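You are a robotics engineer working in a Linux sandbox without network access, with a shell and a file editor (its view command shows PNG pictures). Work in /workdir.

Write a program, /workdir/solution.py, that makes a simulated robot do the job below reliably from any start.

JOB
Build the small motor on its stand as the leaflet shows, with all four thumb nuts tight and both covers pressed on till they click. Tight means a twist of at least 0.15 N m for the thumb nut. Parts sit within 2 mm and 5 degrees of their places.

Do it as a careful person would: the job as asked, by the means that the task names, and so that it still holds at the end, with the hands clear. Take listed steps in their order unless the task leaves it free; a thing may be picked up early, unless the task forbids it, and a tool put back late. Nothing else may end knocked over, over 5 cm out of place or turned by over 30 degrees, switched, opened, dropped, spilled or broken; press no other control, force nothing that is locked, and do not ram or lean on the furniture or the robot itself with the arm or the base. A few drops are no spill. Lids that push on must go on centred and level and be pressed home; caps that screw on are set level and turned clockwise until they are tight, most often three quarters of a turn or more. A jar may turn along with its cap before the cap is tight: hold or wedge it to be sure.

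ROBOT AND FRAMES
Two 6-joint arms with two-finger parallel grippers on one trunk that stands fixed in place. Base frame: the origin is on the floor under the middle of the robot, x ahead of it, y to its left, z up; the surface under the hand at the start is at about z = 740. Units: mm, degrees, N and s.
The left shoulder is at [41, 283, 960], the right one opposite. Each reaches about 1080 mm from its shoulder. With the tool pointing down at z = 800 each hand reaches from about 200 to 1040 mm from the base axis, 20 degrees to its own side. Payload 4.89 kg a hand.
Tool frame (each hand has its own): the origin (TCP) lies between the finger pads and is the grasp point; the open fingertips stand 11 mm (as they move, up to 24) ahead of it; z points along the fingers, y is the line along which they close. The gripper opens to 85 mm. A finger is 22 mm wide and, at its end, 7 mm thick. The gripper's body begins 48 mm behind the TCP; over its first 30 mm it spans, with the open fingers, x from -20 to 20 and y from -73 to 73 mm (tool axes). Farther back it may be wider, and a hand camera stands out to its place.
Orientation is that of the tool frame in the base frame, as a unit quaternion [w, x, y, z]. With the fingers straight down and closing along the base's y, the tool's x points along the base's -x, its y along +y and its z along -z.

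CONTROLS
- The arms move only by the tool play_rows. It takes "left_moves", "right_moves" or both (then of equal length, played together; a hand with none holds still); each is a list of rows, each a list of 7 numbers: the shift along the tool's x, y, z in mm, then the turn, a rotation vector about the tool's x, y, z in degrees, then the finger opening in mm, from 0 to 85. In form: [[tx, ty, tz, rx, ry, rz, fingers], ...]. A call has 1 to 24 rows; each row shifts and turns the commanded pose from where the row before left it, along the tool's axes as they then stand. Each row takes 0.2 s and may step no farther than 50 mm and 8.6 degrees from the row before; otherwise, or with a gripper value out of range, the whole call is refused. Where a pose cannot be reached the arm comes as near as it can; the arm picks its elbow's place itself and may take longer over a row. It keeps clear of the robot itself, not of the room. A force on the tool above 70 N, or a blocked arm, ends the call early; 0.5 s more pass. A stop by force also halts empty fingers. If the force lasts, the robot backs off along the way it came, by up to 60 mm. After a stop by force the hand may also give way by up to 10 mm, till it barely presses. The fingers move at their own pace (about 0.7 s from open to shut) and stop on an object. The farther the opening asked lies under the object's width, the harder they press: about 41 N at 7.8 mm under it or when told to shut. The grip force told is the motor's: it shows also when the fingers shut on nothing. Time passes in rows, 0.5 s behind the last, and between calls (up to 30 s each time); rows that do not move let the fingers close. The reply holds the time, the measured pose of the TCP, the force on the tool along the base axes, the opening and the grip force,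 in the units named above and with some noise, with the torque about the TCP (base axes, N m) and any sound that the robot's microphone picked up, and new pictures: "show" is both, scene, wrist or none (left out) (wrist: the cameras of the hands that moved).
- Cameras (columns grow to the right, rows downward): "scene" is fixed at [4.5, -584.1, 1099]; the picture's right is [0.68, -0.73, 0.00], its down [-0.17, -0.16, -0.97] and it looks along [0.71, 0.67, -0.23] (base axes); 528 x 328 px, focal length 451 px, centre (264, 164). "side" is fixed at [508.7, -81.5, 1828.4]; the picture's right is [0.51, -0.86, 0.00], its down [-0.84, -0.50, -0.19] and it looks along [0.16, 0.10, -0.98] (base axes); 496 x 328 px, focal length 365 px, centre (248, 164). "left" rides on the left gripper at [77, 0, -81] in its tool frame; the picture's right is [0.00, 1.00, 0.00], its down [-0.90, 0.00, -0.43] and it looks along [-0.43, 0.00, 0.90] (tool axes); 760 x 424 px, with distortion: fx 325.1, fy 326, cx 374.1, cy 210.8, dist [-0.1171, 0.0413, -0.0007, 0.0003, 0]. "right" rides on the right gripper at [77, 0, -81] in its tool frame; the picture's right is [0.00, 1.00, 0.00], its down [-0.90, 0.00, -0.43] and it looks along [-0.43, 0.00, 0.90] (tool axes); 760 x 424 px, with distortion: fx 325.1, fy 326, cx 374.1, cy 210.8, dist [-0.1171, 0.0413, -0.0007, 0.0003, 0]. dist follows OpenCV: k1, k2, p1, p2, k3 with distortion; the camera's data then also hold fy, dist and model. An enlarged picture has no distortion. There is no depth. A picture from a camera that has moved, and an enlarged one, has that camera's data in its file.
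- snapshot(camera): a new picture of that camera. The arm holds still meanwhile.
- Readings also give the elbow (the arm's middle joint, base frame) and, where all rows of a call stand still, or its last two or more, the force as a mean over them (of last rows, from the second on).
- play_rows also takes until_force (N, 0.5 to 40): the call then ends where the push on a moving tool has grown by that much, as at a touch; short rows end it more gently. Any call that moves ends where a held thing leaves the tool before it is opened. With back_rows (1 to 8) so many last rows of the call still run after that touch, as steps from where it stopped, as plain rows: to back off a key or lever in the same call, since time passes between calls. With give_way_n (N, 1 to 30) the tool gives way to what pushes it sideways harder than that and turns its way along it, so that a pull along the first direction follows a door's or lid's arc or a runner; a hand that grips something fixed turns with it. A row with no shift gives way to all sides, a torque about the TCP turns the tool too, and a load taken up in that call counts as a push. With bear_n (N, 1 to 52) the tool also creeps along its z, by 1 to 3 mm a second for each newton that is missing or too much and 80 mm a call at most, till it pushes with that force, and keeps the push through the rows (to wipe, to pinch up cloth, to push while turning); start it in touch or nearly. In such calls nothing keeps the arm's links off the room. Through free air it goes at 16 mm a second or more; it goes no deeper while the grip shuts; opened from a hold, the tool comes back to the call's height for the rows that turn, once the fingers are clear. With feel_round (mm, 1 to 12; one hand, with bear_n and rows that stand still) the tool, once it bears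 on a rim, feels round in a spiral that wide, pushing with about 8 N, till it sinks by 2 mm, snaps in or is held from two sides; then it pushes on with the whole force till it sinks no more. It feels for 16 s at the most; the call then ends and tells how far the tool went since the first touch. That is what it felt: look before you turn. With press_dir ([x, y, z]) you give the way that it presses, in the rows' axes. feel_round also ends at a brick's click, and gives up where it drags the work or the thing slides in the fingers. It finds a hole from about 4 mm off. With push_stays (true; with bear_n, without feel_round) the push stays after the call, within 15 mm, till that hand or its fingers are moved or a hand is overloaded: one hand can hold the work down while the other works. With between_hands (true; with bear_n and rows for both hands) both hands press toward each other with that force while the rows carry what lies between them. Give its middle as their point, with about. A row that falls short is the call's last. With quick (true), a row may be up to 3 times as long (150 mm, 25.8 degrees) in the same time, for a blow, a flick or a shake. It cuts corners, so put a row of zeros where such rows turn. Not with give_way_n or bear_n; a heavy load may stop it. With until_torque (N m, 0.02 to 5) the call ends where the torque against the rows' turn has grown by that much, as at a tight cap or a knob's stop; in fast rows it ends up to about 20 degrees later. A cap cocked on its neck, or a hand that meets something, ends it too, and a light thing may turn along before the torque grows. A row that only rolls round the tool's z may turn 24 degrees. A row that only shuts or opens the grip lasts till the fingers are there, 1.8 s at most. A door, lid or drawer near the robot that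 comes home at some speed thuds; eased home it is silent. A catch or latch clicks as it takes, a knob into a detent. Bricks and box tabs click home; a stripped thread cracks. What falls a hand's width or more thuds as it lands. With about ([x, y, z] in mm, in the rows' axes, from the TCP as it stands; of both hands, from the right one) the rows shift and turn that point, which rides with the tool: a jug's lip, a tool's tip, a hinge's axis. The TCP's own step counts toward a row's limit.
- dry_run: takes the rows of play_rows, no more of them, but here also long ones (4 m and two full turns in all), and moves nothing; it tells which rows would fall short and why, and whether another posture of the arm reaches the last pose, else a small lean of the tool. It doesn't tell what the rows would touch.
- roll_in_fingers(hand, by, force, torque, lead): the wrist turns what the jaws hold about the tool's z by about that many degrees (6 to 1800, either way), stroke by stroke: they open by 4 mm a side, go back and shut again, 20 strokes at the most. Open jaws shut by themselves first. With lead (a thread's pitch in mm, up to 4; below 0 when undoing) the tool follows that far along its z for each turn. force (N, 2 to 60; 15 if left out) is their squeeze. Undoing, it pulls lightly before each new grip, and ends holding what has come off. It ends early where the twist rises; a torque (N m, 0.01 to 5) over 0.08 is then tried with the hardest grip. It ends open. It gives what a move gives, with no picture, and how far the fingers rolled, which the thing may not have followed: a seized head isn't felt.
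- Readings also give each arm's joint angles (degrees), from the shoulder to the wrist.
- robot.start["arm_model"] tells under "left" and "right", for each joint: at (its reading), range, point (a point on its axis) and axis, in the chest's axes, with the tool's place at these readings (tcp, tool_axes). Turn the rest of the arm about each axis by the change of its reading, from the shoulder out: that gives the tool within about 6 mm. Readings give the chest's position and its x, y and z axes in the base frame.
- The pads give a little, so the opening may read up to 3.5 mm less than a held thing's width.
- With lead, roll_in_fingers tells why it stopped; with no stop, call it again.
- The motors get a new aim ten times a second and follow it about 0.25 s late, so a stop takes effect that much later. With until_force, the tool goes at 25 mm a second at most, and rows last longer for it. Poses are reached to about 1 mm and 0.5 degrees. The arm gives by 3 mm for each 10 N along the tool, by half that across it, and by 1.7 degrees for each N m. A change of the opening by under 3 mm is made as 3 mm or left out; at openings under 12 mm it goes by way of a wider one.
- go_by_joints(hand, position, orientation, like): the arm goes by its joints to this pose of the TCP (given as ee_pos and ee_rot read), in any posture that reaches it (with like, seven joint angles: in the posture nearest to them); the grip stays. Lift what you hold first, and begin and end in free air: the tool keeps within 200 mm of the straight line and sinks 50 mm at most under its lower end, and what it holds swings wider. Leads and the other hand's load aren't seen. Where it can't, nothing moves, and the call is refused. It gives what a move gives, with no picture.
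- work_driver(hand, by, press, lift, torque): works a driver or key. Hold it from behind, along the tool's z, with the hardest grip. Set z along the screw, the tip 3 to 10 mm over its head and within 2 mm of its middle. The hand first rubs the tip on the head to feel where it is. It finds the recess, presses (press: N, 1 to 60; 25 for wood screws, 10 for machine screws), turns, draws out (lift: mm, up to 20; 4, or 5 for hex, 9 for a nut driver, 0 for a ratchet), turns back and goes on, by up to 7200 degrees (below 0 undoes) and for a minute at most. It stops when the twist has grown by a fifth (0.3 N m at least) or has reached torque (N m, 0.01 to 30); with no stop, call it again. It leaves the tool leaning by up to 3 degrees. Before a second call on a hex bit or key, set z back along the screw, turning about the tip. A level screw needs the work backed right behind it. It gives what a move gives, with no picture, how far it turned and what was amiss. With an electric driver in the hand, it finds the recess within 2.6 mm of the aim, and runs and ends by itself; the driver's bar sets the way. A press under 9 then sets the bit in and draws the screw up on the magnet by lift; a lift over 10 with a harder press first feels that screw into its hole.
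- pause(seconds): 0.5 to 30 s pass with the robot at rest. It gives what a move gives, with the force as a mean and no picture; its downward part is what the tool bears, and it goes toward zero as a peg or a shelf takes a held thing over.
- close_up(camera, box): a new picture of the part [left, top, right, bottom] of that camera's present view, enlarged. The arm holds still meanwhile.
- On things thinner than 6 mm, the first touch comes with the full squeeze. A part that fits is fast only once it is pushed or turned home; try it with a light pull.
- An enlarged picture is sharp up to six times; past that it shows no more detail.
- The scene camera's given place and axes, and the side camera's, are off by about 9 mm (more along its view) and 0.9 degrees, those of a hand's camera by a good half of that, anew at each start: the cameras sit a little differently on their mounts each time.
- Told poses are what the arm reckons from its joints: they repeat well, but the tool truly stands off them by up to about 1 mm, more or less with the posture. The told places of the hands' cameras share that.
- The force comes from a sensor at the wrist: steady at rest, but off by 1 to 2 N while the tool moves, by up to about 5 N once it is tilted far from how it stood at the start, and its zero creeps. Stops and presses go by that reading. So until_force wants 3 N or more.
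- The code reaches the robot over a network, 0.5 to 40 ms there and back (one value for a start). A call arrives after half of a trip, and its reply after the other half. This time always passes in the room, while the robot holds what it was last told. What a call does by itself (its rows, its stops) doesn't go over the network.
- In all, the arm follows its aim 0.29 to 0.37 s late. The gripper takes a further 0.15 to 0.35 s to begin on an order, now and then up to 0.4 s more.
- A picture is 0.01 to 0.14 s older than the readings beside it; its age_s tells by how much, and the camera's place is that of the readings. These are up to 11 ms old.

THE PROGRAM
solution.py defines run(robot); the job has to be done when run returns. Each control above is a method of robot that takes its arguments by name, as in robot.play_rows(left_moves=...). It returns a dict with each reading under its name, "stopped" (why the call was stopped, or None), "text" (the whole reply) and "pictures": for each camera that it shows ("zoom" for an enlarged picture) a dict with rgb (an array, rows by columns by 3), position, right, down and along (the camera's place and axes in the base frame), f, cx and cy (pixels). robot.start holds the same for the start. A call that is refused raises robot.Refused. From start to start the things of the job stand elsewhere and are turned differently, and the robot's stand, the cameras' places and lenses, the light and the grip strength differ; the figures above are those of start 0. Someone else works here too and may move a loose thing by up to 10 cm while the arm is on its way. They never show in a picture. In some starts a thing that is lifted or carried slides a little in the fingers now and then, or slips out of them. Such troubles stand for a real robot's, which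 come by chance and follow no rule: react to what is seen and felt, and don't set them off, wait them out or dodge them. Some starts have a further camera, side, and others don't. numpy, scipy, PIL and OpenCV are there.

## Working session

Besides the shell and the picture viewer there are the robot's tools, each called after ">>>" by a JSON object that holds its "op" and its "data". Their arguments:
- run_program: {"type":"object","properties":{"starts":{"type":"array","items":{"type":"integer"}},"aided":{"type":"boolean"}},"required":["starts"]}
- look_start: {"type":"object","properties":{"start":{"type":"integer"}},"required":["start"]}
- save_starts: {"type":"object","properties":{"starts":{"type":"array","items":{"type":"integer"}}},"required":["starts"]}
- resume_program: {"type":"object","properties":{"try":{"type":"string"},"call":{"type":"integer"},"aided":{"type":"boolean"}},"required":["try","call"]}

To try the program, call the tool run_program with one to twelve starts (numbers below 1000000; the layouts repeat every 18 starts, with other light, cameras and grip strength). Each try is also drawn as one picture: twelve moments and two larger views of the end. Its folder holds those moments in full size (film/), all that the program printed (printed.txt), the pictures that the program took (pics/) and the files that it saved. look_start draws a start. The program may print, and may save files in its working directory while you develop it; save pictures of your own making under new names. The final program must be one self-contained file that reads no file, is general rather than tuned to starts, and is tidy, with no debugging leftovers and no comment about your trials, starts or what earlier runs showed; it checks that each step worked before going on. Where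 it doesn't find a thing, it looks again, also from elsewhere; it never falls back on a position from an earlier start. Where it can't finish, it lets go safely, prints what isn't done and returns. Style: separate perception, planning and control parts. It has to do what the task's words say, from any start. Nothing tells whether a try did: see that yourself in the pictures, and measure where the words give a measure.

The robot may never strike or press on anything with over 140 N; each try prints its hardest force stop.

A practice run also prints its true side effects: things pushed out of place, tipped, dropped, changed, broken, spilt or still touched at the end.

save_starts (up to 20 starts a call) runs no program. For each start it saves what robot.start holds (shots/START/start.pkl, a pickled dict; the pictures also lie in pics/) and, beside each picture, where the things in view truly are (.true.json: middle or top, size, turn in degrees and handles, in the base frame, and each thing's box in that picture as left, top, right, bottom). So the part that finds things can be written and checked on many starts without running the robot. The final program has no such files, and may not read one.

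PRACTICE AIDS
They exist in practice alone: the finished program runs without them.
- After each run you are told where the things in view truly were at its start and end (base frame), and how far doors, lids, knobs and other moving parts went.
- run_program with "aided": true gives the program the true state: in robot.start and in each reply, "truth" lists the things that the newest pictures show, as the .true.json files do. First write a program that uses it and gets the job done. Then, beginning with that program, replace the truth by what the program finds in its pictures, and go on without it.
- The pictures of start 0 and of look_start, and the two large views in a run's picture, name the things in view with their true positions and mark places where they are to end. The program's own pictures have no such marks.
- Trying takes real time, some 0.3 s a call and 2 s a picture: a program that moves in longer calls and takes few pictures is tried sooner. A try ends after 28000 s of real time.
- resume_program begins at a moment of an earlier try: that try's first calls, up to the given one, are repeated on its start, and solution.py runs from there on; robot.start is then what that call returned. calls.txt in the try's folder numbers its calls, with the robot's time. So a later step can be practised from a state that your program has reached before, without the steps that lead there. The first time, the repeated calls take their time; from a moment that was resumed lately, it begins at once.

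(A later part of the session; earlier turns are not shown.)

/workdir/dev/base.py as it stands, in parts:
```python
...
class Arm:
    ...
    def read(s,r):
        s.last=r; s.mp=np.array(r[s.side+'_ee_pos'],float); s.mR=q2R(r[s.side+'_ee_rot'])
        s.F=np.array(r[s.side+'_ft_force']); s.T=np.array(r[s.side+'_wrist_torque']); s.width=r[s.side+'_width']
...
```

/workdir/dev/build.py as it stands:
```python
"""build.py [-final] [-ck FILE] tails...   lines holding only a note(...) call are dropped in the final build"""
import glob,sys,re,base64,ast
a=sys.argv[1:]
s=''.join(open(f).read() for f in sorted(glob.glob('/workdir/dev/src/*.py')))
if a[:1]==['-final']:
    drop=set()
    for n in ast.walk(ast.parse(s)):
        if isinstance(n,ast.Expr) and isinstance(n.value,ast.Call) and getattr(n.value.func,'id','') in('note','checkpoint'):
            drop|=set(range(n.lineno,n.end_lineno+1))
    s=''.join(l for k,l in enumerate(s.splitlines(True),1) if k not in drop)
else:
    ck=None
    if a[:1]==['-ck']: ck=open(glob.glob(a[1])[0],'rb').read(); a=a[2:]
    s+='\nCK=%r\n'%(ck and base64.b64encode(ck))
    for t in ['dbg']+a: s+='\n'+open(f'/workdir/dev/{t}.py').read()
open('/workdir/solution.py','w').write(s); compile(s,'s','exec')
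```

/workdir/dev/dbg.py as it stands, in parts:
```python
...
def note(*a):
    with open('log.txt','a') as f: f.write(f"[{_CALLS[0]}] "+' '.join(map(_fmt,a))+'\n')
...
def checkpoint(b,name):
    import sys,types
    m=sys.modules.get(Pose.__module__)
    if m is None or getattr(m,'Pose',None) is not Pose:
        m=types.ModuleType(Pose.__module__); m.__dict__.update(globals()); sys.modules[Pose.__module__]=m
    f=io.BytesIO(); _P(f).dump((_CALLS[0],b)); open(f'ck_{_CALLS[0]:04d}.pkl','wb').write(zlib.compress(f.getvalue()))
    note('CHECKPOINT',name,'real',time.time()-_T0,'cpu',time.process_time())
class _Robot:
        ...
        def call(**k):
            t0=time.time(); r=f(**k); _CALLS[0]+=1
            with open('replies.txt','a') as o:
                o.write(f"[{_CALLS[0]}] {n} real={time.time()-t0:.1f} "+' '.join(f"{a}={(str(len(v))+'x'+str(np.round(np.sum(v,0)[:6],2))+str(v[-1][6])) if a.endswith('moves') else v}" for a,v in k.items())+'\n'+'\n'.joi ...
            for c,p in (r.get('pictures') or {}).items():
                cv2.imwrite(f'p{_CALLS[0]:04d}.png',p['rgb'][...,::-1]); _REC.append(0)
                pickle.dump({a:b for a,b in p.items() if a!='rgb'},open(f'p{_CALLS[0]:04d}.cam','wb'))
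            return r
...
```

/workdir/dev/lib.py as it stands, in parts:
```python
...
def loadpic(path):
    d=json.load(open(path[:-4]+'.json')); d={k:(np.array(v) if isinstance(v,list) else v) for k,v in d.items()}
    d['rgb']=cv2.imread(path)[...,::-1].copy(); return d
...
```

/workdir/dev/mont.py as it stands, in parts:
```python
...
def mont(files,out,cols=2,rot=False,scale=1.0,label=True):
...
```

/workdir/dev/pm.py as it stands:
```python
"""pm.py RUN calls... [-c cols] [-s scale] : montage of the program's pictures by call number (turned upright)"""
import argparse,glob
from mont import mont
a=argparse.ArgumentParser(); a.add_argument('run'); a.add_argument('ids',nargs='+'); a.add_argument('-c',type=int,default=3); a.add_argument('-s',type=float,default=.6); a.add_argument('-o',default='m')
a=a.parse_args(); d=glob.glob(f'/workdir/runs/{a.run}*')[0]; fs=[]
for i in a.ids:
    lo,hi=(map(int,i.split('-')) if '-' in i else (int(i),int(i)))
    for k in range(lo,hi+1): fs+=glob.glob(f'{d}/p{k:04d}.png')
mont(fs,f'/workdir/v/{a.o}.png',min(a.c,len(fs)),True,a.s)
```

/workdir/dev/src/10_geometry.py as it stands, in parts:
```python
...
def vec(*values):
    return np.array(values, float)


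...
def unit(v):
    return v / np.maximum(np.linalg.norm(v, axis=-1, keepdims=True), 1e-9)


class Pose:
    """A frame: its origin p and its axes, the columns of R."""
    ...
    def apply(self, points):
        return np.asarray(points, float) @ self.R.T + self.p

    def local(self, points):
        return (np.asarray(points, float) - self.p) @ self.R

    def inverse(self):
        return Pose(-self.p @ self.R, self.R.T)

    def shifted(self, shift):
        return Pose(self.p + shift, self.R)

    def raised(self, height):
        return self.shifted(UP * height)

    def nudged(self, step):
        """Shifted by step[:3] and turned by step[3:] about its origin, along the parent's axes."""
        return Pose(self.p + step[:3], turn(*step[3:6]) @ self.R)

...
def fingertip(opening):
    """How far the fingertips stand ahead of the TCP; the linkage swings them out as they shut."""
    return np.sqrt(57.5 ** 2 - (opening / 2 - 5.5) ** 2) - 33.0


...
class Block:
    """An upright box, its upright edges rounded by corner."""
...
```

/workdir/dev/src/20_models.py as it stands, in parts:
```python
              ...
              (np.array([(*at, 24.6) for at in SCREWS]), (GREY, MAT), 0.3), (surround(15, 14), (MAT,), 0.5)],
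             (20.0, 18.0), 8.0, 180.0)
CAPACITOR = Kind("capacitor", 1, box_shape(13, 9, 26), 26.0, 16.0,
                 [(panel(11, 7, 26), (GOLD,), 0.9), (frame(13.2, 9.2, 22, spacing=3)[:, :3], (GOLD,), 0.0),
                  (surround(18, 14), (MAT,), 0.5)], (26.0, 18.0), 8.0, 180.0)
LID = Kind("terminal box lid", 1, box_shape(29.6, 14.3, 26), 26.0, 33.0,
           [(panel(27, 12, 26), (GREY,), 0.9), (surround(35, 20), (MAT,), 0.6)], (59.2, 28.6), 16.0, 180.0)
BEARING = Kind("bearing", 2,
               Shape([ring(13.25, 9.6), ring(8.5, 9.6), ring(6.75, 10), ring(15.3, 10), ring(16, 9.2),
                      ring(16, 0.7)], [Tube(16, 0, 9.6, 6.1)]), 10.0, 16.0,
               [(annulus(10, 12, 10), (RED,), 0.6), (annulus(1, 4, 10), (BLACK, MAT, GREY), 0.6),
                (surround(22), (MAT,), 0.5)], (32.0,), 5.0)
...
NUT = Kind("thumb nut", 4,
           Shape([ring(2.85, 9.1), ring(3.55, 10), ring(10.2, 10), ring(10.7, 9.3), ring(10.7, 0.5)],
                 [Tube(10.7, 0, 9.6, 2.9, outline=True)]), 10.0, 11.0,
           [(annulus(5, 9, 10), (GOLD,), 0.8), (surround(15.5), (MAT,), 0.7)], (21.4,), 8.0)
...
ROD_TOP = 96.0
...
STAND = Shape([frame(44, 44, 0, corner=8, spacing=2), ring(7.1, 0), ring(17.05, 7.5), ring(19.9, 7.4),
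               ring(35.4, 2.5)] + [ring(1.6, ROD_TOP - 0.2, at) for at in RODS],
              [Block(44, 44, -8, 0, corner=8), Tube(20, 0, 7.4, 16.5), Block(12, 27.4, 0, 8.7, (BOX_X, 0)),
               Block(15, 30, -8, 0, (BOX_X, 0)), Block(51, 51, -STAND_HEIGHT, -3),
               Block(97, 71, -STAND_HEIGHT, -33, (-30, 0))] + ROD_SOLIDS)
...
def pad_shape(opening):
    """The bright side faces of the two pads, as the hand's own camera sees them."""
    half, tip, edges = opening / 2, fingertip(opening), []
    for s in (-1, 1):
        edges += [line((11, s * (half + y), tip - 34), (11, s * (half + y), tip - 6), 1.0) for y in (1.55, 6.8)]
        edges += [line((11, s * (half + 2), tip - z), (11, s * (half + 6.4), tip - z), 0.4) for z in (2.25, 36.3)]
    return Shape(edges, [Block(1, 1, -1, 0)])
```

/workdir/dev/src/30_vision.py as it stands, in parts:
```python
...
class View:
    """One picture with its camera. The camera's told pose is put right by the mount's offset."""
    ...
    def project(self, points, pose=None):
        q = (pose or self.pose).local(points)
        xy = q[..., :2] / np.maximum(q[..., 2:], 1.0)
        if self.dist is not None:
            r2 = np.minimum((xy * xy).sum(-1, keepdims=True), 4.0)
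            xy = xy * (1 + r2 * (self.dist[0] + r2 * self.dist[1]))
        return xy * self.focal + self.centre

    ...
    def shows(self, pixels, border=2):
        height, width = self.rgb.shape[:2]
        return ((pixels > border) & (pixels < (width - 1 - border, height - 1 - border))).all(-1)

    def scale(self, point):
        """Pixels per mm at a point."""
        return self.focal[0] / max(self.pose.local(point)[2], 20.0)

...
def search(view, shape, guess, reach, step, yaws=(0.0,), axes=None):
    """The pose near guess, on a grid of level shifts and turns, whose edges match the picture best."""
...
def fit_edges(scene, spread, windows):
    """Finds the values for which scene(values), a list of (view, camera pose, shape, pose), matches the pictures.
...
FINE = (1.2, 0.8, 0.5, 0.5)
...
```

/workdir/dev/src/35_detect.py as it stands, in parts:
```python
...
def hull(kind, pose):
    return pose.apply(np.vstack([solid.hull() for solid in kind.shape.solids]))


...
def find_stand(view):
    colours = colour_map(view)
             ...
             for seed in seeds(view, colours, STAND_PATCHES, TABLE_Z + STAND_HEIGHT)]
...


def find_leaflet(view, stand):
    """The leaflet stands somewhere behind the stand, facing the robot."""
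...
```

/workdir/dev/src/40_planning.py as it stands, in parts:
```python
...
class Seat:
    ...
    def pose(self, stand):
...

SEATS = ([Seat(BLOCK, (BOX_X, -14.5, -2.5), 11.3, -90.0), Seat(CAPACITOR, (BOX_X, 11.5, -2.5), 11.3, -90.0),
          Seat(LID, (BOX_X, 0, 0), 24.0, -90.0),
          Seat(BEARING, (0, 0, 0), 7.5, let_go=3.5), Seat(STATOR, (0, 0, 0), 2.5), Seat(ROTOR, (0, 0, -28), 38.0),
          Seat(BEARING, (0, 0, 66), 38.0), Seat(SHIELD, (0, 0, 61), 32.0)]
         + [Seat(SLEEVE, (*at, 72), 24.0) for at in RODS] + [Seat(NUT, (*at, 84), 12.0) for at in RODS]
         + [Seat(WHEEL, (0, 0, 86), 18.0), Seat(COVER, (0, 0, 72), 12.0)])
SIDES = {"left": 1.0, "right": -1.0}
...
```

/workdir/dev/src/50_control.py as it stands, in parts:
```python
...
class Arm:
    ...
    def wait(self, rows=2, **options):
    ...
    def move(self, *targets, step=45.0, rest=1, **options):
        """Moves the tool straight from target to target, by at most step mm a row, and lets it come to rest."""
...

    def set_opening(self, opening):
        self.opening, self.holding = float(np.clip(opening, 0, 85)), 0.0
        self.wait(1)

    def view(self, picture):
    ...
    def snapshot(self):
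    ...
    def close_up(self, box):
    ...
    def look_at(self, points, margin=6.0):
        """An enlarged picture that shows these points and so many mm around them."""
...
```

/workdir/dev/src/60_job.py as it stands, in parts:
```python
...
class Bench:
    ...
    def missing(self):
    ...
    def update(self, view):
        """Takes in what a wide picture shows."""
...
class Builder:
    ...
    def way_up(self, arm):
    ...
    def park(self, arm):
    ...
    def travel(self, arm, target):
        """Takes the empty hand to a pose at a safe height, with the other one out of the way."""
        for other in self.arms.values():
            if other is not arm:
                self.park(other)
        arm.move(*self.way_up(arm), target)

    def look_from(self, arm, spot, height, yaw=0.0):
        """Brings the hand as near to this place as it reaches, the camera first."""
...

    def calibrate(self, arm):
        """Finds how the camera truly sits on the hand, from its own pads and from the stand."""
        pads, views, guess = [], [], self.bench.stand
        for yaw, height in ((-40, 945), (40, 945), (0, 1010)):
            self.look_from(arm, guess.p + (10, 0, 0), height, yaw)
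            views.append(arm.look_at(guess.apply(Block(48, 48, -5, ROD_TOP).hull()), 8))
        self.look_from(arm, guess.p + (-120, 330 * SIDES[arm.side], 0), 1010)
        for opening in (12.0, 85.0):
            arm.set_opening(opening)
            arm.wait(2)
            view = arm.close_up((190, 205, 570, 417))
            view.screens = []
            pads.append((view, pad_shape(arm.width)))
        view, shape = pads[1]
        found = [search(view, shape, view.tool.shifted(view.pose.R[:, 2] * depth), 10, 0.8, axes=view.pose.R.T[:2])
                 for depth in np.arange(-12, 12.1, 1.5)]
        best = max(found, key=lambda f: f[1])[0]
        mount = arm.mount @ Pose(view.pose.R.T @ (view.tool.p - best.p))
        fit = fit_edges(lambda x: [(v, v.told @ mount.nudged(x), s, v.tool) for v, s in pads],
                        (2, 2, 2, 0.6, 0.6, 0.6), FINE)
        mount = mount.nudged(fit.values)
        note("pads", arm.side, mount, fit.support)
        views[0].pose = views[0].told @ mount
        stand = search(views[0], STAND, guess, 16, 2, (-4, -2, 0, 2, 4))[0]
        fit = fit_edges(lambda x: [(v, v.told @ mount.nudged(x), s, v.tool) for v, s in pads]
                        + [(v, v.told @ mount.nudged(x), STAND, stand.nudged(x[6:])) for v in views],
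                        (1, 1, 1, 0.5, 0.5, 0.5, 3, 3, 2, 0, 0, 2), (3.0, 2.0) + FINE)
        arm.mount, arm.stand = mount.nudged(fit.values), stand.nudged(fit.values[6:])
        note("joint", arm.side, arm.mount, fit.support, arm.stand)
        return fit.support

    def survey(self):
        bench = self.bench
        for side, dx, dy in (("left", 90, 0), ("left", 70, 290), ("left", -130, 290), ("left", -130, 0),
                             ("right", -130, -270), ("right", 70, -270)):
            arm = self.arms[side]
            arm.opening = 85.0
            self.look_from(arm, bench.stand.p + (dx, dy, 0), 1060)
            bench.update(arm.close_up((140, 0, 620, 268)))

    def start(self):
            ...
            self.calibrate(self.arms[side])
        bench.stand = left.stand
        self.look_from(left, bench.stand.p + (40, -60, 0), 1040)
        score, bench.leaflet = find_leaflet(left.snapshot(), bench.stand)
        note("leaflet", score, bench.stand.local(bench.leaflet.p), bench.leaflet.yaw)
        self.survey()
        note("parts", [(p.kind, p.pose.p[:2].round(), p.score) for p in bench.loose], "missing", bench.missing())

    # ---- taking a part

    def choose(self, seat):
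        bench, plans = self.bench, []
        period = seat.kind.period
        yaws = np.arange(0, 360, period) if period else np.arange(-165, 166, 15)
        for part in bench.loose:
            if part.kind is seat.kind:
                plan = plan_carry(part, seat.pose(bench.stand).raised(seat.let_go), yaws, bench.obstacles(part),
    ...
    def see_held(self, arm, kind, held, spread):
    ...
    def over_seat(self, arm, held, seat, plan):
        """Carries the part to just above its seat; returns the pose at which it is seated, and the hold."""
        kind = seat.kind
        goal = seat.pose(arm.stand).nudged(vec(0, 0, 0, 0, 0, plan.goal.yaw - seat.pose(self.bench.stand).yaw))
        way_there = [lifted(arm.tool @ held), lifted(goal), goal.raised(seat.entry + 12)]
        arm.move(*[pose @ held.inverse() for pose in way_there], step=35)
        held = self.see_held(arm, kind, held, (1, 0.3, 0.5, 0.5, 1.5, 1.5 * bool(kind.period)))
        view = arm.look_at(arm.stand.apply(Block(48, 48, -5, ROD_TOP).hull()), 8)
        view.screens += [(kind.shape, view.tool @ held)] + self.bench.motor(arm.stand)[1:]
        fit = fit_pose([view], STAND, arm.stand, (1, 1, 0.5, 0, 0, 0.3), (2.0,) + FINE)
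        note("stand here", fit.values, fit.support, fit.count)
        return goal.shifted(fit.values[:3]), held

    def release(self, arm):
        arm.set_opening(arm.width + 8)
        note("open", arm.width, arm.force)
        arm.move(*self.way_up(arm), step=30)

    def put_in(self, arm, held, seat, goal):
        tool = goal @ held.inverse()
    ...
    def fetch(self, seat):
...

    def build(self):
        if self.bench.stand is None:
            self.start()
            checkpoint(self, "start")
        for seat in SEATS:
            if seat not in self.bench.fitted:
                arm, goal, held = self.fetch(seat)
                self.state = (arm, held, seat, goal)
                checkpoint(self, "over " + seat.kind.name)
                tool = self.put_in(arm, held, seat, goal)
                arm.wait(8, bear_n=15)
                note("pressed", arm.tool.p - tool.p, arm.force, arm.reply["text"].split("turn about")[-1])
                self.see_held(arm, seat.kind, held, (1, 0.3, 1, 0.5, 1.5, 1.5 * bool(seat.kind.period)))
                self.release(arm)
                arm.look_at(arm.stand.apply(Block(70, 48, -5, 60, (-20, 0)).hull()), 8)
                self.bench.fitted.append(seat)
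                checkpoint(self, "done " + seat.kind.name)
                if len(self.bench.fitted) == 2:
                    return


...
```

View /workdir/v/m.png

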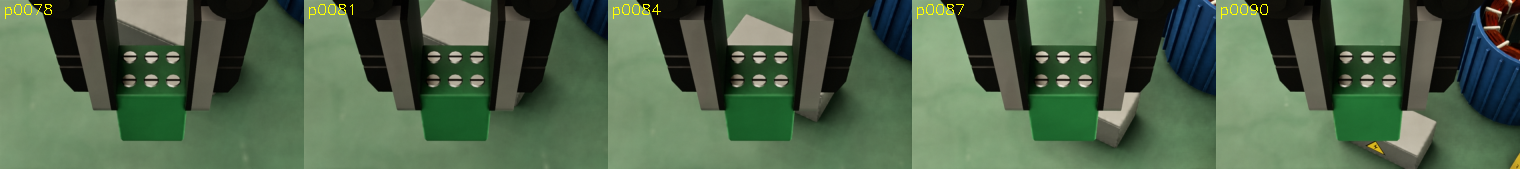

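```bash
cd /workdir
python3 - <<'E'
p='dev/src/60_job.py'; s=open(p).read()
a=s.index('    def calibrate'); b=s.index('    # ---- taking a part')
s=s[:a]+'''    def calibrate(self, arm):
        """Finds how the camera truly sits on the hand, from its own pads."""
        pads = []
        for opening in (85.0, 12.0):
            if abs(arm.width - opening) > 1:
                arm.set_opening(opening, rest=2)
            view = arm.close_up((190, 205, 570, 417))
            view.screens = []
            pads.append((view, pad_shape(arm.width)))
        arm.opening = 85.0
        arm.mount = fit_mount(pads)
        return pads

    def find_stand_with(self, arm, pads):
        """Finds the stand as this arm sees it, and the camera's mount more exactly."""
        views, guess = [], self.bench.stand
        for yaw in (30 * SIDES[arm.side], -30 * SIDES[arm.side]):
            self.look_from(arm, guess.p + (10, 0, 0), 950, yaw)
            views.append(arm.look_at(guess.apply(Block(48, 48, -5, ROD_TOP).hull()), 8))
        stand = search(views[0], STAND, guess, 16, 2, (-4, -2, 0, 2, 4))[0]
        fit = fit_edges(lambda x: [(v, v.told @ arm.mount.nudged(x), s, v.tool) for v, s in pads]
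                        + [(v, v.told @ arm.mount.nudged(x), STAND, stand.nudged(x[6:])) for v in views],
                        (1, 1, 1, 0.5, 0.5, 0.5, 3, 3, 2, 0, 0, 2), (3.0, 2.0) + FINE)
        arm.mount, arm.stand = arm.mount.nudged(fit.values), stand.nudged(fit.values[6:])
        note("joint", arm.side, arm.mount, fit.support, arm.stand)
        return fit.support

    def overview(self, arm, dx, dy):
        self.look_from(arm, self.bench.stand.p + (dx, dy, 0), 1060)
        return arm.close_up((140, 0, 620, 268))

    def start(self):
        bench, left, right = self.bench, self.arms["left"], self.arms["right"]
        score, bench.stand = max((find_stand(arm.view(arm.lens)) for arm in (left, right)), key=lambda f: f[0])
        note("stand", score, bench.stand)
        if score < 0.85:
            self.look_from(left, (680, 100), 1060)
            score, bench.stand = find_stand(left.snapshot())
            note("stand", score, bench.stand)
        views = [self.overview(right, -130, -270)]
        pads = self.calibrate(right)
        views.append(self.overview(right, 70, -270))
        self.find_stand_with(right, pads)
        for view in views:
            view.pose = view.told @ right.mount
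        more = [self.overview(left, -130, 290)]
        pads = self.calibrate(left)
        more.append(self.overview(left, 70, 290))
        self.find_stand_with(left, pads)
        for view in more:
            view.pose = view.told @ left.mount
        bench.stand = left.stand
        more.append(self.overview(left, 70, 0))
        score, bench.leaflet = find_leaflet(left.snapshot(), bench.stand)
        note("leaflet", score, bench.stand.local(bench.leaflet.p), bench.leaflet.yaw)
        more.append(self.overview(left, -130, 0))
        for view in more + views:
            bench.update(view)
        note("parts", [(p.kind, p.pose.p[:2].round(), p.score) for p in bench.loose], "missing", bench.missing(), bench.post)

'''+s[b:]
s=s.replace('''            if other is not arm:
                self.park(other)''','''            if other is not arm and np.linalg.norm((other.tool.p - target.p)[:2]) < 480 + 1e9:
                self.park(other)''').replace(" and np.linalg.norm((other.tool.p - target.p)[:2]) < 480 + 1e9","")
s=s.replace('''        arm.move(*[pose @ held.inverse() for pose in way_there], step=35)
''','''        arm.move(*[pose @ held.inverse() for pose in way_there], step=30)
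''')
a=s.index('    def build(self)')
s=s[:a]+'''    def press(self, arm, seat, goal, opening):
        top = goal.raised(seat.kind.height)
        tool = Pose(top.p - arm.tool.R[:, 2] * fingertip(opening), arm.tool.R)
        arm.move(tool.raised(max(arm.tool.p[2] - tool.p[2], 0) + seat.kind.depth + 6), step=15, rest=0)
        arm.set_opening(opening)
        stopped = arm.move(tool.raised(-12), step=4, rest=0, until_force=6)
        note("top touch", stopped, arm.tool.p - tool.p, arm.force)
        for force in (20, 48):
            arm.wait(5, bear_n=force)
            note("top pressed", force, arm.tool.p - tool.p, arm.force, arm.reply["text"].split("turn about")[-1])

    def build(self):
        if self.bench.stand is None:
            self.start()
            checkpoint(self, "start")
        for seat in SEATS:
            if seat not in self.bench.fitted:
                arm, goal, held = self.fetch(seat)
                self.state = (arm, held, seat, goal)
                checkpoint(self, "over " + seat.kind.name)
                if seat.kind is NUT:
                    return
                tool = self.put_in(arm, held, seat, goal)
                arm.wait(5, bear_n=15)
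                note("pressed", arm.tool.p - tool.p, arm.force, arm.reply["text"].split("turn about")[-1])
                self.see_held(arm, seat.kind, held, (1, 0.3, 1, 0.5, 1.5, 1.5 * bool(seat.kind.period)))
                if arm.tool.p[2] - tool.p[2] > seat.entry - 2 and seat.entry > 5:
                    return
                arm.set_opening(arm.width + 8)
                if seat.kind in (LID, BEARING):
                    self.press(arm, seat, goal, 14 if seat.at[2] > 30 else 0)
                arm.move(*self.way_up(arm), step=30)
                arm.look_at(hull(seat.kind, goal), 25)
                self.bench.fitted.append(seat)
                checkpoint(self, "done " + seat.kind.name)


def run(robot):
    Builder(robot).build()
'''
s=s.replace('''    def release(self, arm):
        arm.set_opening(arm.width + 8)
        note("open", arm.width, arm.force)
        arm.move(*self.way_up(arm), step=30)

''','')
open(p,'w').write(s)
p='dev/src/50_control.py'; s=open(p).read()
s=s.replace('''    def set_opening(self, opening):''','''    def set_opening(self, opening, rest=0):''').replace("0.0\n        self.wait(1)","0.0\n        self.wait(1 + rest)")
open(p,'w').write(s)
p='dev/src/30_vision.py'; s=open(p).read()
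s+='''

def fit_mount(pads):
    """The hand camera's true pose against its told one, from (view, shape) of the hand's own pads."""
    view, shape = pads[-1]
    view.pose = view.told
    found = [search(view, shape, view.tool.shifted(view.pose.R[:, 2] * depth), 10, 0.8, axes=view.pose.R.T[:2])
             for depth in np.arange(-12, 12.1, 1.5)]
    rough = Pose(view.pose.R.T @ (view.tool.p - max(found, key=lambda f: f[1])[0].p))
    fit = fit_edges(lambda x: [(v, v.told @ rough.nudged(x), s, v.tool) for v, s in pads],
                    (2, 2, 2, 0.6, 0.6, 0.6), FINE)
    note("pads", rough.nudged(fit.values), fit.support)
    return rough.nudged(fit.values)
'''
s=s.replace("view, shape = pads[-1]","view, shape = pads[0]")
open(p,'w').write(s)
p='dev/src/20_models.py'; s=open(p).read()
s=s.replace("(20.0, 18.0), 8.0, 180.0)","(20.0, 18.0), 11.0, 180.0)").replace("(26.0, 18.0), 8.0, 180.0)","(26.0, 18.0), 11.0, 180.0)")
open(p,'w').write(s)
E
python3 dev/build.py
```

```text
(no output)
```

>>> {"op": "run_program", "data": {"starts": [1,2]}}

```text
start 1: the program ran to its end; ended at 147 s after 101 calls; force stops 0; side effects: wm bearing1 is still touched; picture: runs/013_start1/film.png
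truly, at the start (base frame, mm): ball bearing middle [731.0, -44.0, 745.0], turned -51.0 degrees; finned stator middle [901.0, 454.0, 772.0], turned -106.0 degrees; motor rotor middle [772.0, 476.0, 806.0], turned -133.0 degrees; ball bearing middle [725.0, 296.0, 745.0], turned 51.0 degrees; rear end shield middle [809.0, -190.0, 751.0], turned -88.0 degrees; spacer sleeve middle [886.0, -39.0, 746.0], turned 146.0 degrees; spacer sleeve middle [557.0, -211.0, 746.0], turned 170.0 degrees; spacer sleeve middle [630.0, -205.0, 746.0], turned 152.0 degrees; spacer sleeve middle [606.0, -103.0, 746.0], turned 160.0 degrees; encoder wheel middle [636.0, -260.0, 747.0], turned 109.0 degrees; run capacitor middle [612.0, 3.0, 753.0], turned 74.0 degrees; terminal block middle [586.0, 113.0, 752.0], turned -165.0 degrees; thumb nut middle [891.0, 225.0, 745.0], turned 84.0 degrees; thumb nut middle [788.0, -85.0, 745.0], turned -164.0 degrees; thumb nut middle [730.0, 220.0, 745.0], turned -50.0 degrees; thumb nut middle [668.0, -57.0, 745.0], turned -84.0 degrees
truly, at the end (base frame, mm): ball bearing middle [731.0, -44.0, 745.0], turned -51.0 degrees; finned stator middle [901.0, 454.0, 772.0], turned -106.0 degrees; motor rotor middle [772.0, 476.0, 806.0], turned -133.0 degrees; ball bearing middle [751.0, 99.0, 799.0], turned 49.0 degrees; rear end shield middle [809.0, -190.0, 751.0], turned -88.0 degrees; spacer sleeve middle [886.0, -39.0, 746.0], turned 146.0 degrees; spacer sleeve middle [557.0, -211.0, 746.0], turned 170.0 degrees; spacer sleeve middle [630.0, -205.0, 746.0], turned 152.0 degrees; spacer sleeve middle [606.0, -103.0, 746.0], turned 160.0 degrees; encoder wheel middle [636.0, -260.0, 747.0], turned 109.0 degrees; run capacitor middle [684.0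, 111.0, 792.0], turned 90.0 degrees; terminal block middle [684.0, 85.0, 791.0], turned -90.0 degrees; thumb nut middle [891.0, 225.0, 745.0], turned 84.0 degrees; thumb nut middle [788.0, -85.0, 745.0], turned -164.0 degrees; thumb nut middle [730.0, 220.0, 745.0], turned -50.0 degrees; thumb nut middle [668.0, -57.0, 745.0], turned -84.0 degrees

start 2: the program ran to its end; ended at 71 s after 48 calls; force stops 0; side effects: none; picture: runs/013_start2/film.png
truly, at the start (base frame, mm): ball bearing middle [819.0, 266.0, 745.0], turned -38.0 degrees; finned stator middle [838.0, 522.0, 772.0], turned -169.0 degrees; motor rotor middle [603.0, 514.0, 806.0], turned 69.0 degrees; ball bearing middle [546.0, 109.0, 745.0], turned 123.0 degrees; rear end shield middle [616.0, -149.0, 751.0], turned -117.0 degrees; spacer sleeve middle [646.0, 266.0, 746.0], turned 138.0 degrees; spacer sleeve middle [624.0, -353.0, 746.0], turned 73.0 degrees; spacer sleeve middle [728.0, -276.0, 746.0], turned -150.0 degrees; spacer sleeve middle [924.0, -53.0, 746.0], turned 132.0 degrees; encoder wheel middle [572.0, 36.0, 747.0], turned 94.0 degrees; run capacitor middle [878.0, 391.0, 753.0], turned 130.0 degrees; terminal block middle [686.0, 314.0, 752.0], turned 20.0 degrees; thumb nut middle [866.0, 125.0, 745.0], turned -172.0 degrees; thumb nut middle [752.0, -39.0, 745.0], turned -84.0 degrees; thumb nut middle [793.0, 33.0, 745.0], turned 53.0 degrees; thumb nut middle [662.0, 33.0, 745.0], turned -105.0 degrees
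truly, at the end (base frame, mm): ball bearing middle [819.0, 266.0, 745.0], turned -38.0 degrees; finned stator middle [838.0, 522.0, 772.0], turned -169.0 degrees; motor rotor middle [603.0, 514.0, 806.0], turned 69.0 degrees; ball bearing middle [546.0, 109.0, 745.0], turned 123.0 degrees; rear end shield middle [616.0, -149.0, 751.0], turned -117.0 degrees; spacer sleeve middle [646.0, 266.0, 746.0], turned 138.0 degrees; spacer sleeve middle [624.0, -353.0, 746.0], turned 73.0 degrees; spacer sleeve middle [728.0, -276.0, 746.0], turned -150.0 degrees; spacer sleeve middle [924.0, -53.0, 746.0], turned 132.0 degrees; encoder wheel middle [572.0, 36.0, 747.0], turned 94.0 degrees; run capacitor middle [878.0, 391.0, 753.0], turned 130.0 degrees; terminal block middle [678.0, 135.0, 793.0], turned 91.0 degrees; thumb nut middle [866.0, 125.0, 745.0], turned -172.0 degrees; thumb nut middle [752.0, -39.0, 745.0], turned -84.0 degrees; thumb nut middle [793.0, 33.0, 745.0], turned 53.0 degrees; thumb nut middle [662.0, 33.0, 745.0], turned -105.0 degrees
Traceback (most recent call last):
  File "solution.py", line 1371, in run
    try: main(b)
         ~~~~^^^
  File "solution.py", line 1374, in main
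    def main(b): b.build()
                 ~~~~~~~^^
  File "solution.py", line 1299, in build
    arm, goal, held = self.fetch(seat)
                      ~~~~~~~~~~^^^^^^
  File "solution.py", line 1272, in fetch
    plan, part = self.choose(seat)
                 ~~~~~~~~~~~^^^^^^
  File "solution.py", line 1198, in choose
    return min(plans, key=lambda found: found[0].cost)
ValueError: min() iterable argument is empty
```

```bash
cd /workdir; cat runs/013*/log.txt | cut -c1-260
```

```text
[0] stand 0.97 <[755.   99.  784.4] r[0. 0. 0.]>
[6] pads <[-1.28 -1.75  0.99] r[ 0.05 -0.07 -0.13]> 0.93
[12] joint right <[-1.2  -2.7   1.35] r[-0.62 -0.1  -0.11]> 0.89 <[749.68  99.73 785.25] r[ 0.    0.   -0.12]>
[18] pads <[-7.09 -1.21 -0.28] r[0.28 0.75 0.26]> 1.00
[24] joint left <[-7.4  -0.94 -0.34] r[0.43 0.91 0.24]> 0.86 <[749.4   98.68 784.41] r[ 0.    0.   -0.04]>
[27] leaflet 1.00 [227.98 -50.   -44.41] 6.96
[29] parts ((terminal box lid [616. 384.] 0.88) (bearing [723. 294.] 0.52) (stator [901. 453.] 0.66) (rotor [772. 475.] 0.67) (thumb nut [891. 223.] 0.69) (thumb nut [729. 218.] 0.72) (thumb nut [788. -85.] 0.93) (bearing [731. -44.] 0.87) (spacer sleeve [887.
[29] CHECKPOINT start real 97.55 cpu 16.30
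[29] plan terminal block left lean 0.00 width 18.00 <[585.47 111.91 778.19] r[ 0.    0.   15.42]> <[677.19  84.23 820.1 ] r[ 0.    0.   89.96]> 19.82
[31] on bench <[585.75 111.92 740.01] r[ 0.    0.   15.18]> 0.84 261
[33] down None [-0.2  -0.84  0.18] [ 1.  -0.1  0.6]
[34] shut 17.90 38.80 [ 1.1 -0.3  0.7] [-0.2  -0.74 -0.02]
[35] held [ 0.11 -0.1   0.03  0.    0.22 -0.28] 0.64 197
[37] held [ 0.06  0.08 -0.04  0.32  0.22  0.04] 0.72 207
[38] stand here [-0.11 -0.4  -0.14  0.    0.    0.02] 0.62 548
[38] CHECKPOINT over terminal block real 152.89 cpu 18.58
[39] above [-0.03 -0.23 13.79] [ 0.3  0.1 -0.1]
[40] touch stopped in row 6 (left hand): the force on the tool changed by as much as was asked; the commanded pose now lies on the row's line, as far along as the tool got [-0.23  0.17 -0.51] [ 0.6 -0.2  0.6]
[41] pressed [-0.53  0.07 -2.01] [-4.5  1.6 14.8]  the tool's z of: [280.0, -60.0]
chest position: [-0.3, -0.1, 960.1]
chest axes: [[1.0, 0.0, 0.0005], [0.0, 1.0, 0.0], [-0.0005, 0.0, 1.0]]
[42] held [-0.2   0.12  0.12 -0.11 -0.52  0.32] 0.56 218
[45] CHECKPOINT done terminal block real 179.54 cpu 18.70
[45] plan capacitor left lean 0.00 width 18.00 <[611.96   3.12 779.39] r[ 0.   0.  74.1]> <[677.2  110.23 821.3 ] r[ 0.    0.   89.96]> 18.20
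[47] on bench <[611.82   0.93 740.01] r[ 0.    0.   73.95]> 0.78 192
[49] down None [0.26 0.49 0.31] [-0.4 -0.1  0.5]
[50] shut 17.90 38.90 [-0.5  0.2  0.7] [0.16 0.49 0.31]
[51] held [-0.2  -0.09 -0.01  0.   -0.32 -0.55] 0.63 161
[53] held [ 0.25 -0.05 -0.19  0.44 -0.31 -0.32] 0.71 160
[54] stand here [-0.15 -0.17 -0.11  0.    0.   -0.02] 0.72 614
[54] CHECKPOINT over capacitor real 212.15 cpu 20.58
[55] above [ 0.   -0.04 13.84] [0.2 0.1 0.4]
[56] touch stopped in row 7 (left hand): the force on the tool changed by as much as was asked; the commanded pose now lies on the row's line, as far along as the tool got [ 0.1  -0.24 -0.16] [-0.3 -0.2  1. ]
[57] pressed [-0.5  -0.34 -1.96] [-4.3  0.4 14.5]  the tool's z of: [280.0, -70.0]
chest position: [-0.3, -0.1, 960.1]
chest axes: [[1.0, 0.0, 0.0004], [0.0, 1.0, 0.0001], [-0.0004, -0.0001, 1.0]]
[58] held [ 0.02  0.07 -0.18  0.1   0.02  0.12] 0.53 155
[61] CHECKPOINT done capacitor real 234.32 cpu 20.69
[61] plan terminal box lid left lean 0.00 width 59.20 <[615.9  384.14 769.21] r[  0.     0.   -35.49]> <[677.2   98.73 813.61] r[-0.    0.   -0.04]> 10.86
[63] on bench <[616.13 385.28 740.01] r[ 0.   0.  54.4]> 0.92 313
[65] down None [-0.3   0.23 -0.4 ] [0.3 0.8 0.3]
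[66] shut 59.50 38.20 [0.2 0.6 0.4] [-0.1   0.03  0.  ]
[67] held [ 0.1  -0.13  0.32  0.   -1.57 -0.25] 0.79 217
[69] held [ 0.66 -0.04  0.69  0.16  2.18  0.05] 0.74 220
[70] stand here [0. 0. 0. 0. 0. 0.] 0.00 0
[70] CHECKPOINT over terminal box lid real 272.34 cpu 21.43
[77] above [-0.51 -0.21 26.32] [ 0.3  0.3 -0.5]
[78] touch stopped in row 6 (left hand): the force on the tool changed by as much as was asked; the commanded pose now lies on the row's line, as far along as the tool got [ 0.09  0.29 10.52] [0.7 0.7 1.1]
[79] pressed [-1.11  0.19  6.92] [-6.7  1.9 10.5]  the tool's z of: [190.0, -150.0]
chest position: [-0.2, -0.1, 960.1]
chest axes: [[1.0, 0.0, 0.0004], [0.0, 1.0, 0.0], [-0.0004, 0.0, 1.0]]
[80] held [-0.53  0.12  0.9   0.15  0.43  0.05] 0.75 222
[84] top touch stopped in row 7 (left hand): the force on the tool changed by as much as was asked; the commanded pose now lies on the row's line, as far along as the tool got [ 0.79  0.24 -0.23] [-0.2  0.5  1.6]
[85] top pressed 20 [-0.61  0.04 -3.73] [-9.3  2.3 19.2]  the tool's z of: [190.0, -150.0]
chest position: [-0.7, -0.1, 960.0]
chest axes: [[1.0, 0.0, 0.0006], [0.0, 1.0, 0.0], [-0.0006, 0.0, 1.0]]
[86] top pressed 48 [-0.91  0.14 -7.93] [-17.8   7.6  45.2]  the tool's z of: [190.0, -150.0]
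chest position: [-1.3, -0.0, 960.0]
chest axes: [[1.0, 0.0, 0.0015], [0.0, 1.0, 0.0], [-0.0015, 0.0, 1.0]]
heard: snap
[88] CHECKPOINT done terminal box lid real 352.18 cpu 21.60
[88] plan bearing left lean 4.00 width 32.00 <[722.71 293.64 769.24] r[ 0. -4.  0.]> <[749.09  98.68 817.15] r[-0.   -4.   -0.04]> 21.00
[90] on bench <[724.15 294.57 740.01] r[0. 0. 0.]> 0.76 343
[92] down None [-0.19 -0.27  0.07] [0.3 0.4 0.3]
[93] shut 31.60 38.80 [0.2 0.3 0.5] [-0.09 -0.27  0.17]
[94] held [ 0.17 -0.03  0.36  0.    0.3   0.  ] 0.91 328
[96] held [-0.15 -0.02  0.21  0.14 -0.15  0.  ] 0.90 330
[97] stand here [-0.29 -0.24 -0.43  0.    0.   -0.1 ] 0.29 489
[97] CHECKPOINT over bearing real 396.92 cpu 24.43
[98] above [ 0.03 -0.33 10.45] [0.7 0.3 1.5]
[99] touch stopped in row 3 (left hand): the force on the tool changed by as much as was asked; the commanded pose now lies on the row's line, as far along as the tool got [-0.07 -0.33 10.25] [0.7 0.  0.3]
[100] pressed [ 1.93 -0.43  8.35] [ 0.8  1.9 13.3]  the tool's z of: [190.0, -160.0]
chest position: [-0.4, -0.0, 960.0]
chest axes: [[1.0, 0.0, 0.0003], [0.0, 1.0, 0.0], [-0.0003, 0.0, 1.0]]
[101] held [-0.33  0.03  0.47  0.26  3.39  0.  ] 0.47 339
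[101] END real 415.62 cpu 24.53
[0] stand 0.97 <[757.  146.  784.4] r[0. 0. 0.]>
[6] pads <[ 4.68 -0.4   7.33] r[-0.05  0.19 -0.01]> 0.82
[12] joint right <[ 5.54 -0.3   7.45] r[-0.02 -0.13  0.22]> 0.83 <[750.16 150.02 785.18] r[ 0.    0.   -0.15]>
[18] pads <[-0.33 -4.51  3.95] r[ 0.16  0.08 -0.3 ]> 0.72
[24] joint left <[ 0.18 -4.19  3.09] r[0.12 0.05 0.1 ]> 0.84 <[750.65 149.38 784.12] r[ 0.    0.   -0.23]>
[27] leaflet 0.99 [216.62  15.95 -44.12] -0.23
[29] parts ((terminal box lid [620. 378.] 0.79) (terminal block [687. 313.] 0.87) (rotor [603. 514.] 0.72) (spacer sleeve [647. 265.] 0.75) (stator [839. 521.] 0.80) (bearing [820. 265.] 0.81) (thumb nut [794.  34.] 0.78) (thumb nut [868. 125.] 0.67) (spacer s
[29] CHECKPOINT start real 97.42 cpu 14.55
[29] plan terminal block left lean 0.00 width 20.00 <[687.29 312.87 778.12] r[  0.     0.   -70.31]> <[678.4  135.17 819.75] r[ 0.    0.   -0.23]> 19.01
[31] on bench <[686.74 313.39 739.72] r[ 0.    0.   19.25]> 0.75 234
[33] down None [-0.18  0.42  0.52] [-0.6 -0.5  0.5]
[34] shut 19.90 44.10 [-0.6 -0.4  0.2] [-0.18  0.42  0.52]
[35] held [-0.39  0.19 -0.02  0.    0.13  1.34] 0.79 217
[37] held [-0.18 -0.06  0.1   0.11  0.99  0.07] 0.68 217
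[38] stand here [-0.38 -0.45 -0.12  0.    0.    0.04] 0.89 38
[38] CHECKPOINT over terminal block real 151.18 cpu 16.30
[42] above [-0.27  0.18 13.74] [-0.3 -0.5  0. ]
[43] touch stopped in row 7 (left hand): the force on the tool changed by as much as was asked; the commanded pose now lies on the row's line, as far along as the tool got [ 0.03 -0.02 -1.86] [-0.1 -0.1 -0.4]
[44] pressed [-0.17  0.08 -2.66] [-4.4  1.4 13.1]  the tool's z of: [190.0, -160.0]
chest position: [-0.5, -0.0, 959.9]
chest axes: [[1.0, 0.0, 0.0005], [0.0, 1.0, 0.0], [-0.0005, 0.0, 1.0]]
[45] held [-0.55  0.05  0.59 -0.04  0.03  0.3 ] 0.56 196
[48] CHECKPOINT done terminal block real 186.94 cpu 16.44
[48] Traceback (most recent call last):
  File "solution.py", line 1371, in run
    try: main(b)
         ~~~~^^^
  File "solution.py", line 1374, in main
    def main(b): b.build()
                 ~~~~~~~^^
  File "solution.py", line 1299, in build
    arm, goal, held = self.fetch(seat)
                      ~~~~~~~~~~^^^^^^
  File "solution.py", line 1272, in fetch
    plan, part = self.choose(seat)
                 ~~~~~~~~~~~^^^^^^
  File "solution.py", line 1198, in choose
    return min(plans, key=lambda found: found[0].cost)
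ValueError: min() iterable argument is empty

[48] END real 186.94 cpu 16.44
```

```bash
cd /workdir && python3 dev/pm.py 013_start1 38 42 44 58 60 69 80 88 97 -c 3 -s 0.7; ls runs/013_start1/p00[4-9]*.png | tr '\n' ' '
```

```text
runs/013_start1/p0042.png runs/013_start1/p0045.png runs/013_start1/p0047.png runs/013_start1/p0051.png runs/013_start1/p0053.png runs/013_start1/p0054.png runs/013_start1/p0058.png runs/013_start1/p0061.png runs/013_start1/p0063.png runs/013_start1/p0067.png runs/013_start1/p0069.png runs/013_start1/p0070.png runs/013_start1/p0080.png runs/013_start1/p0088.png runs/013_start1/p0090.png runs/013_start1/p0094.png runs/013_start1/p0096.png runs/013_start1/p0097.png 
```

View /workdir/v/m.png

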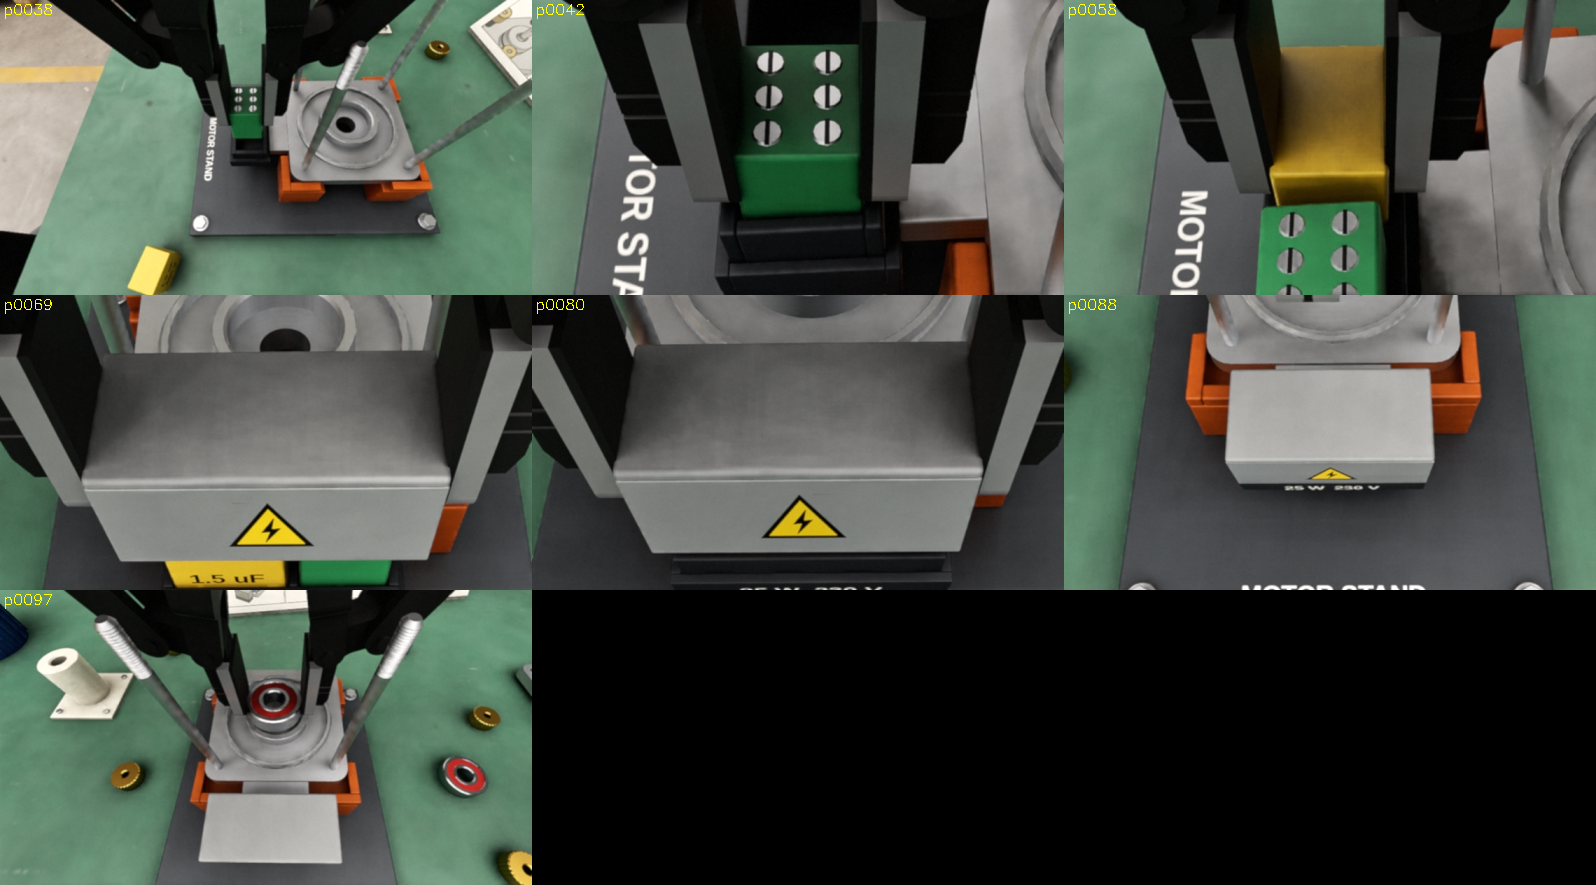

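View /workdir/runs/013_start1/film.png

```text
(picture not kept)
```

```bash
cd /workdir/dev && cat > t_v.py <<'E'
from lib import *
import glob
out=[];c=[]
p=vec(678,100,770)
for f in sorted(glob.glob('/workdir/runs/00[2-9]_start0/pics/*.png')):
    try: v=View(loadpic(f))
    except Exception: continue
    px=v.project(p); s=v.scale(p); d=v.pose.p-p; el=np.degrees(np.arcsin(unit(d)[2]))
    if v.shows(px,10*s) and v.pose.local(p)[2]>0 and el<58 and s>1.2: c.append((s*np.cos(np.radians(el))**2,s,f,px,v,el,d))
c.sort(key=lambda x:-x[0])
for _,s,f,px,v,el,d in c[:6]:
    r=int(s*60); N=480; M=np.float32([[N/(2*r),0,N/2-px[0]*N/(2*r)],[0,N/(2*r),N/2-px[1]*N/(2*r)]])
    im=cv2.warpAffine(v.rgb[...,::-1],M,(N,N),flags=cv2.INTER_CUBIC)
    if v.pose.R[2,1]>0: im=im[::-1,::-1]
    out.append((255*(im/255.)**.6).astype('u1'))
    print(f[-28:],round(s,1),'eye az',round(np.degrees(np.arctan2(d[1],d[0]))),'el',round(el))
mont(out,'/workdir/v/m.png',3)
E
python3 t_v.py; sed -n '/^\[84\]/,/^\[88\]/p' ../runs/013_start1/replies.txt | grep -v "right_\|chest"
```

```text
004_start0/pics/044_zoom.png 1.8 eye az 155 el 30
003_start0/pics/016_zoom.png 2.3 eye az -72 el 45
003_start0/pics/020_zoom.png 2.4 eye az 71 el 46
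003_start0/pics/021_left.png 1.8 eye az 106 el 41
008_start0/pics/073_zoom.png 1.2 eye az 115 el 49
009_start0/pics/063_zoom.png 1.2 eye az 115 el 49
[84] play_rows real=6.4 left_moves=8x[ 1.18  0.31 29.05  0.34  0.34 -0.  ]0.0 until_force=6
    t: 123.7
    left_ee_pos: [678.2, 100.1, 834.3]
    left_ee_rot: [0.004, 0.002, 1.0, -0.001]
    left_ft_force: [-0.2, 0.5, 1.6]
    left_wrist_torque: [-0.07, -0.01, 0.02]
    left_width: 0.0
    left_grasp_force: 29.3
    left joints allow a turn about the tool's z of: [190.0, -150.0]
    stopped in row 7 (left hand): the force on the tool changed by as much as was asked; the commanded pose now lies on the row's line, as far along as the tool got
[85] play_rows real=8.5 left_moves=5x[0. 0. 0. 0. 0. 0.]0.0 bear_n=20
    t: 125.4
    left_ee_pos: [676.8, 99.9, 830.8]
    left_ee_rot: [0.005, 0.001, 1.0, 0.003]
    left_ft_force: [-9.3, 2.3, 19.2]
    left_mean force: [-5.44, 2.12, 14.1]
    left_wrist_torque: [0.03, -0.01, 0.05]
    left_width: 0.0
    left_grasp_force: 28.5
    left joints allow a turn about the tool's z of: [190.0, -150.0]
[86] play_rows real=9.3 left_moves=5x[0. 0. 0. 0. 0. 0.]0.0 bear_n=48
    t: 127.1
    left_ee_pos: [676.5, 100.0, 826.6]
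    left_ee_rot: [0.017, 0.001, 1.0, 0.004]
    left_ft_force: [-17.8, 7.6, 45.2]
    left_mean force: [-15.07, 5.49, 37.45]
    left_wrist_torque: [0.14, -0.55, 0.07]
    left_width: 0.0
    left_grasp_force: 28.6
    left joints allow a turn about the tool's z of: [190.0, -150.0]
    heard: snap
[87] play_rows real=5.8 left_moves=5x[  -3.44    0.81 -101.23   -0.     -0.      0.  ]0.0
    t: 128.8
    left_ee_pos: [680.6, 100.7, 906.1]
    left_ee_rot: [0.005, 0.001, 1.0, 0.002]
    left_ft_force: [0.3, 0.7, -0.5]
    left_wrist_torque: [-0.09, 0.01, 0.0]
    left_width: 0.0
    left_grasp_force: 24.3
    left joints allow a turn about the tool's z of: [190.0, -150.0]
[88] close_up real=2.0 camera=left box=[254, 120, 502, 259]
```

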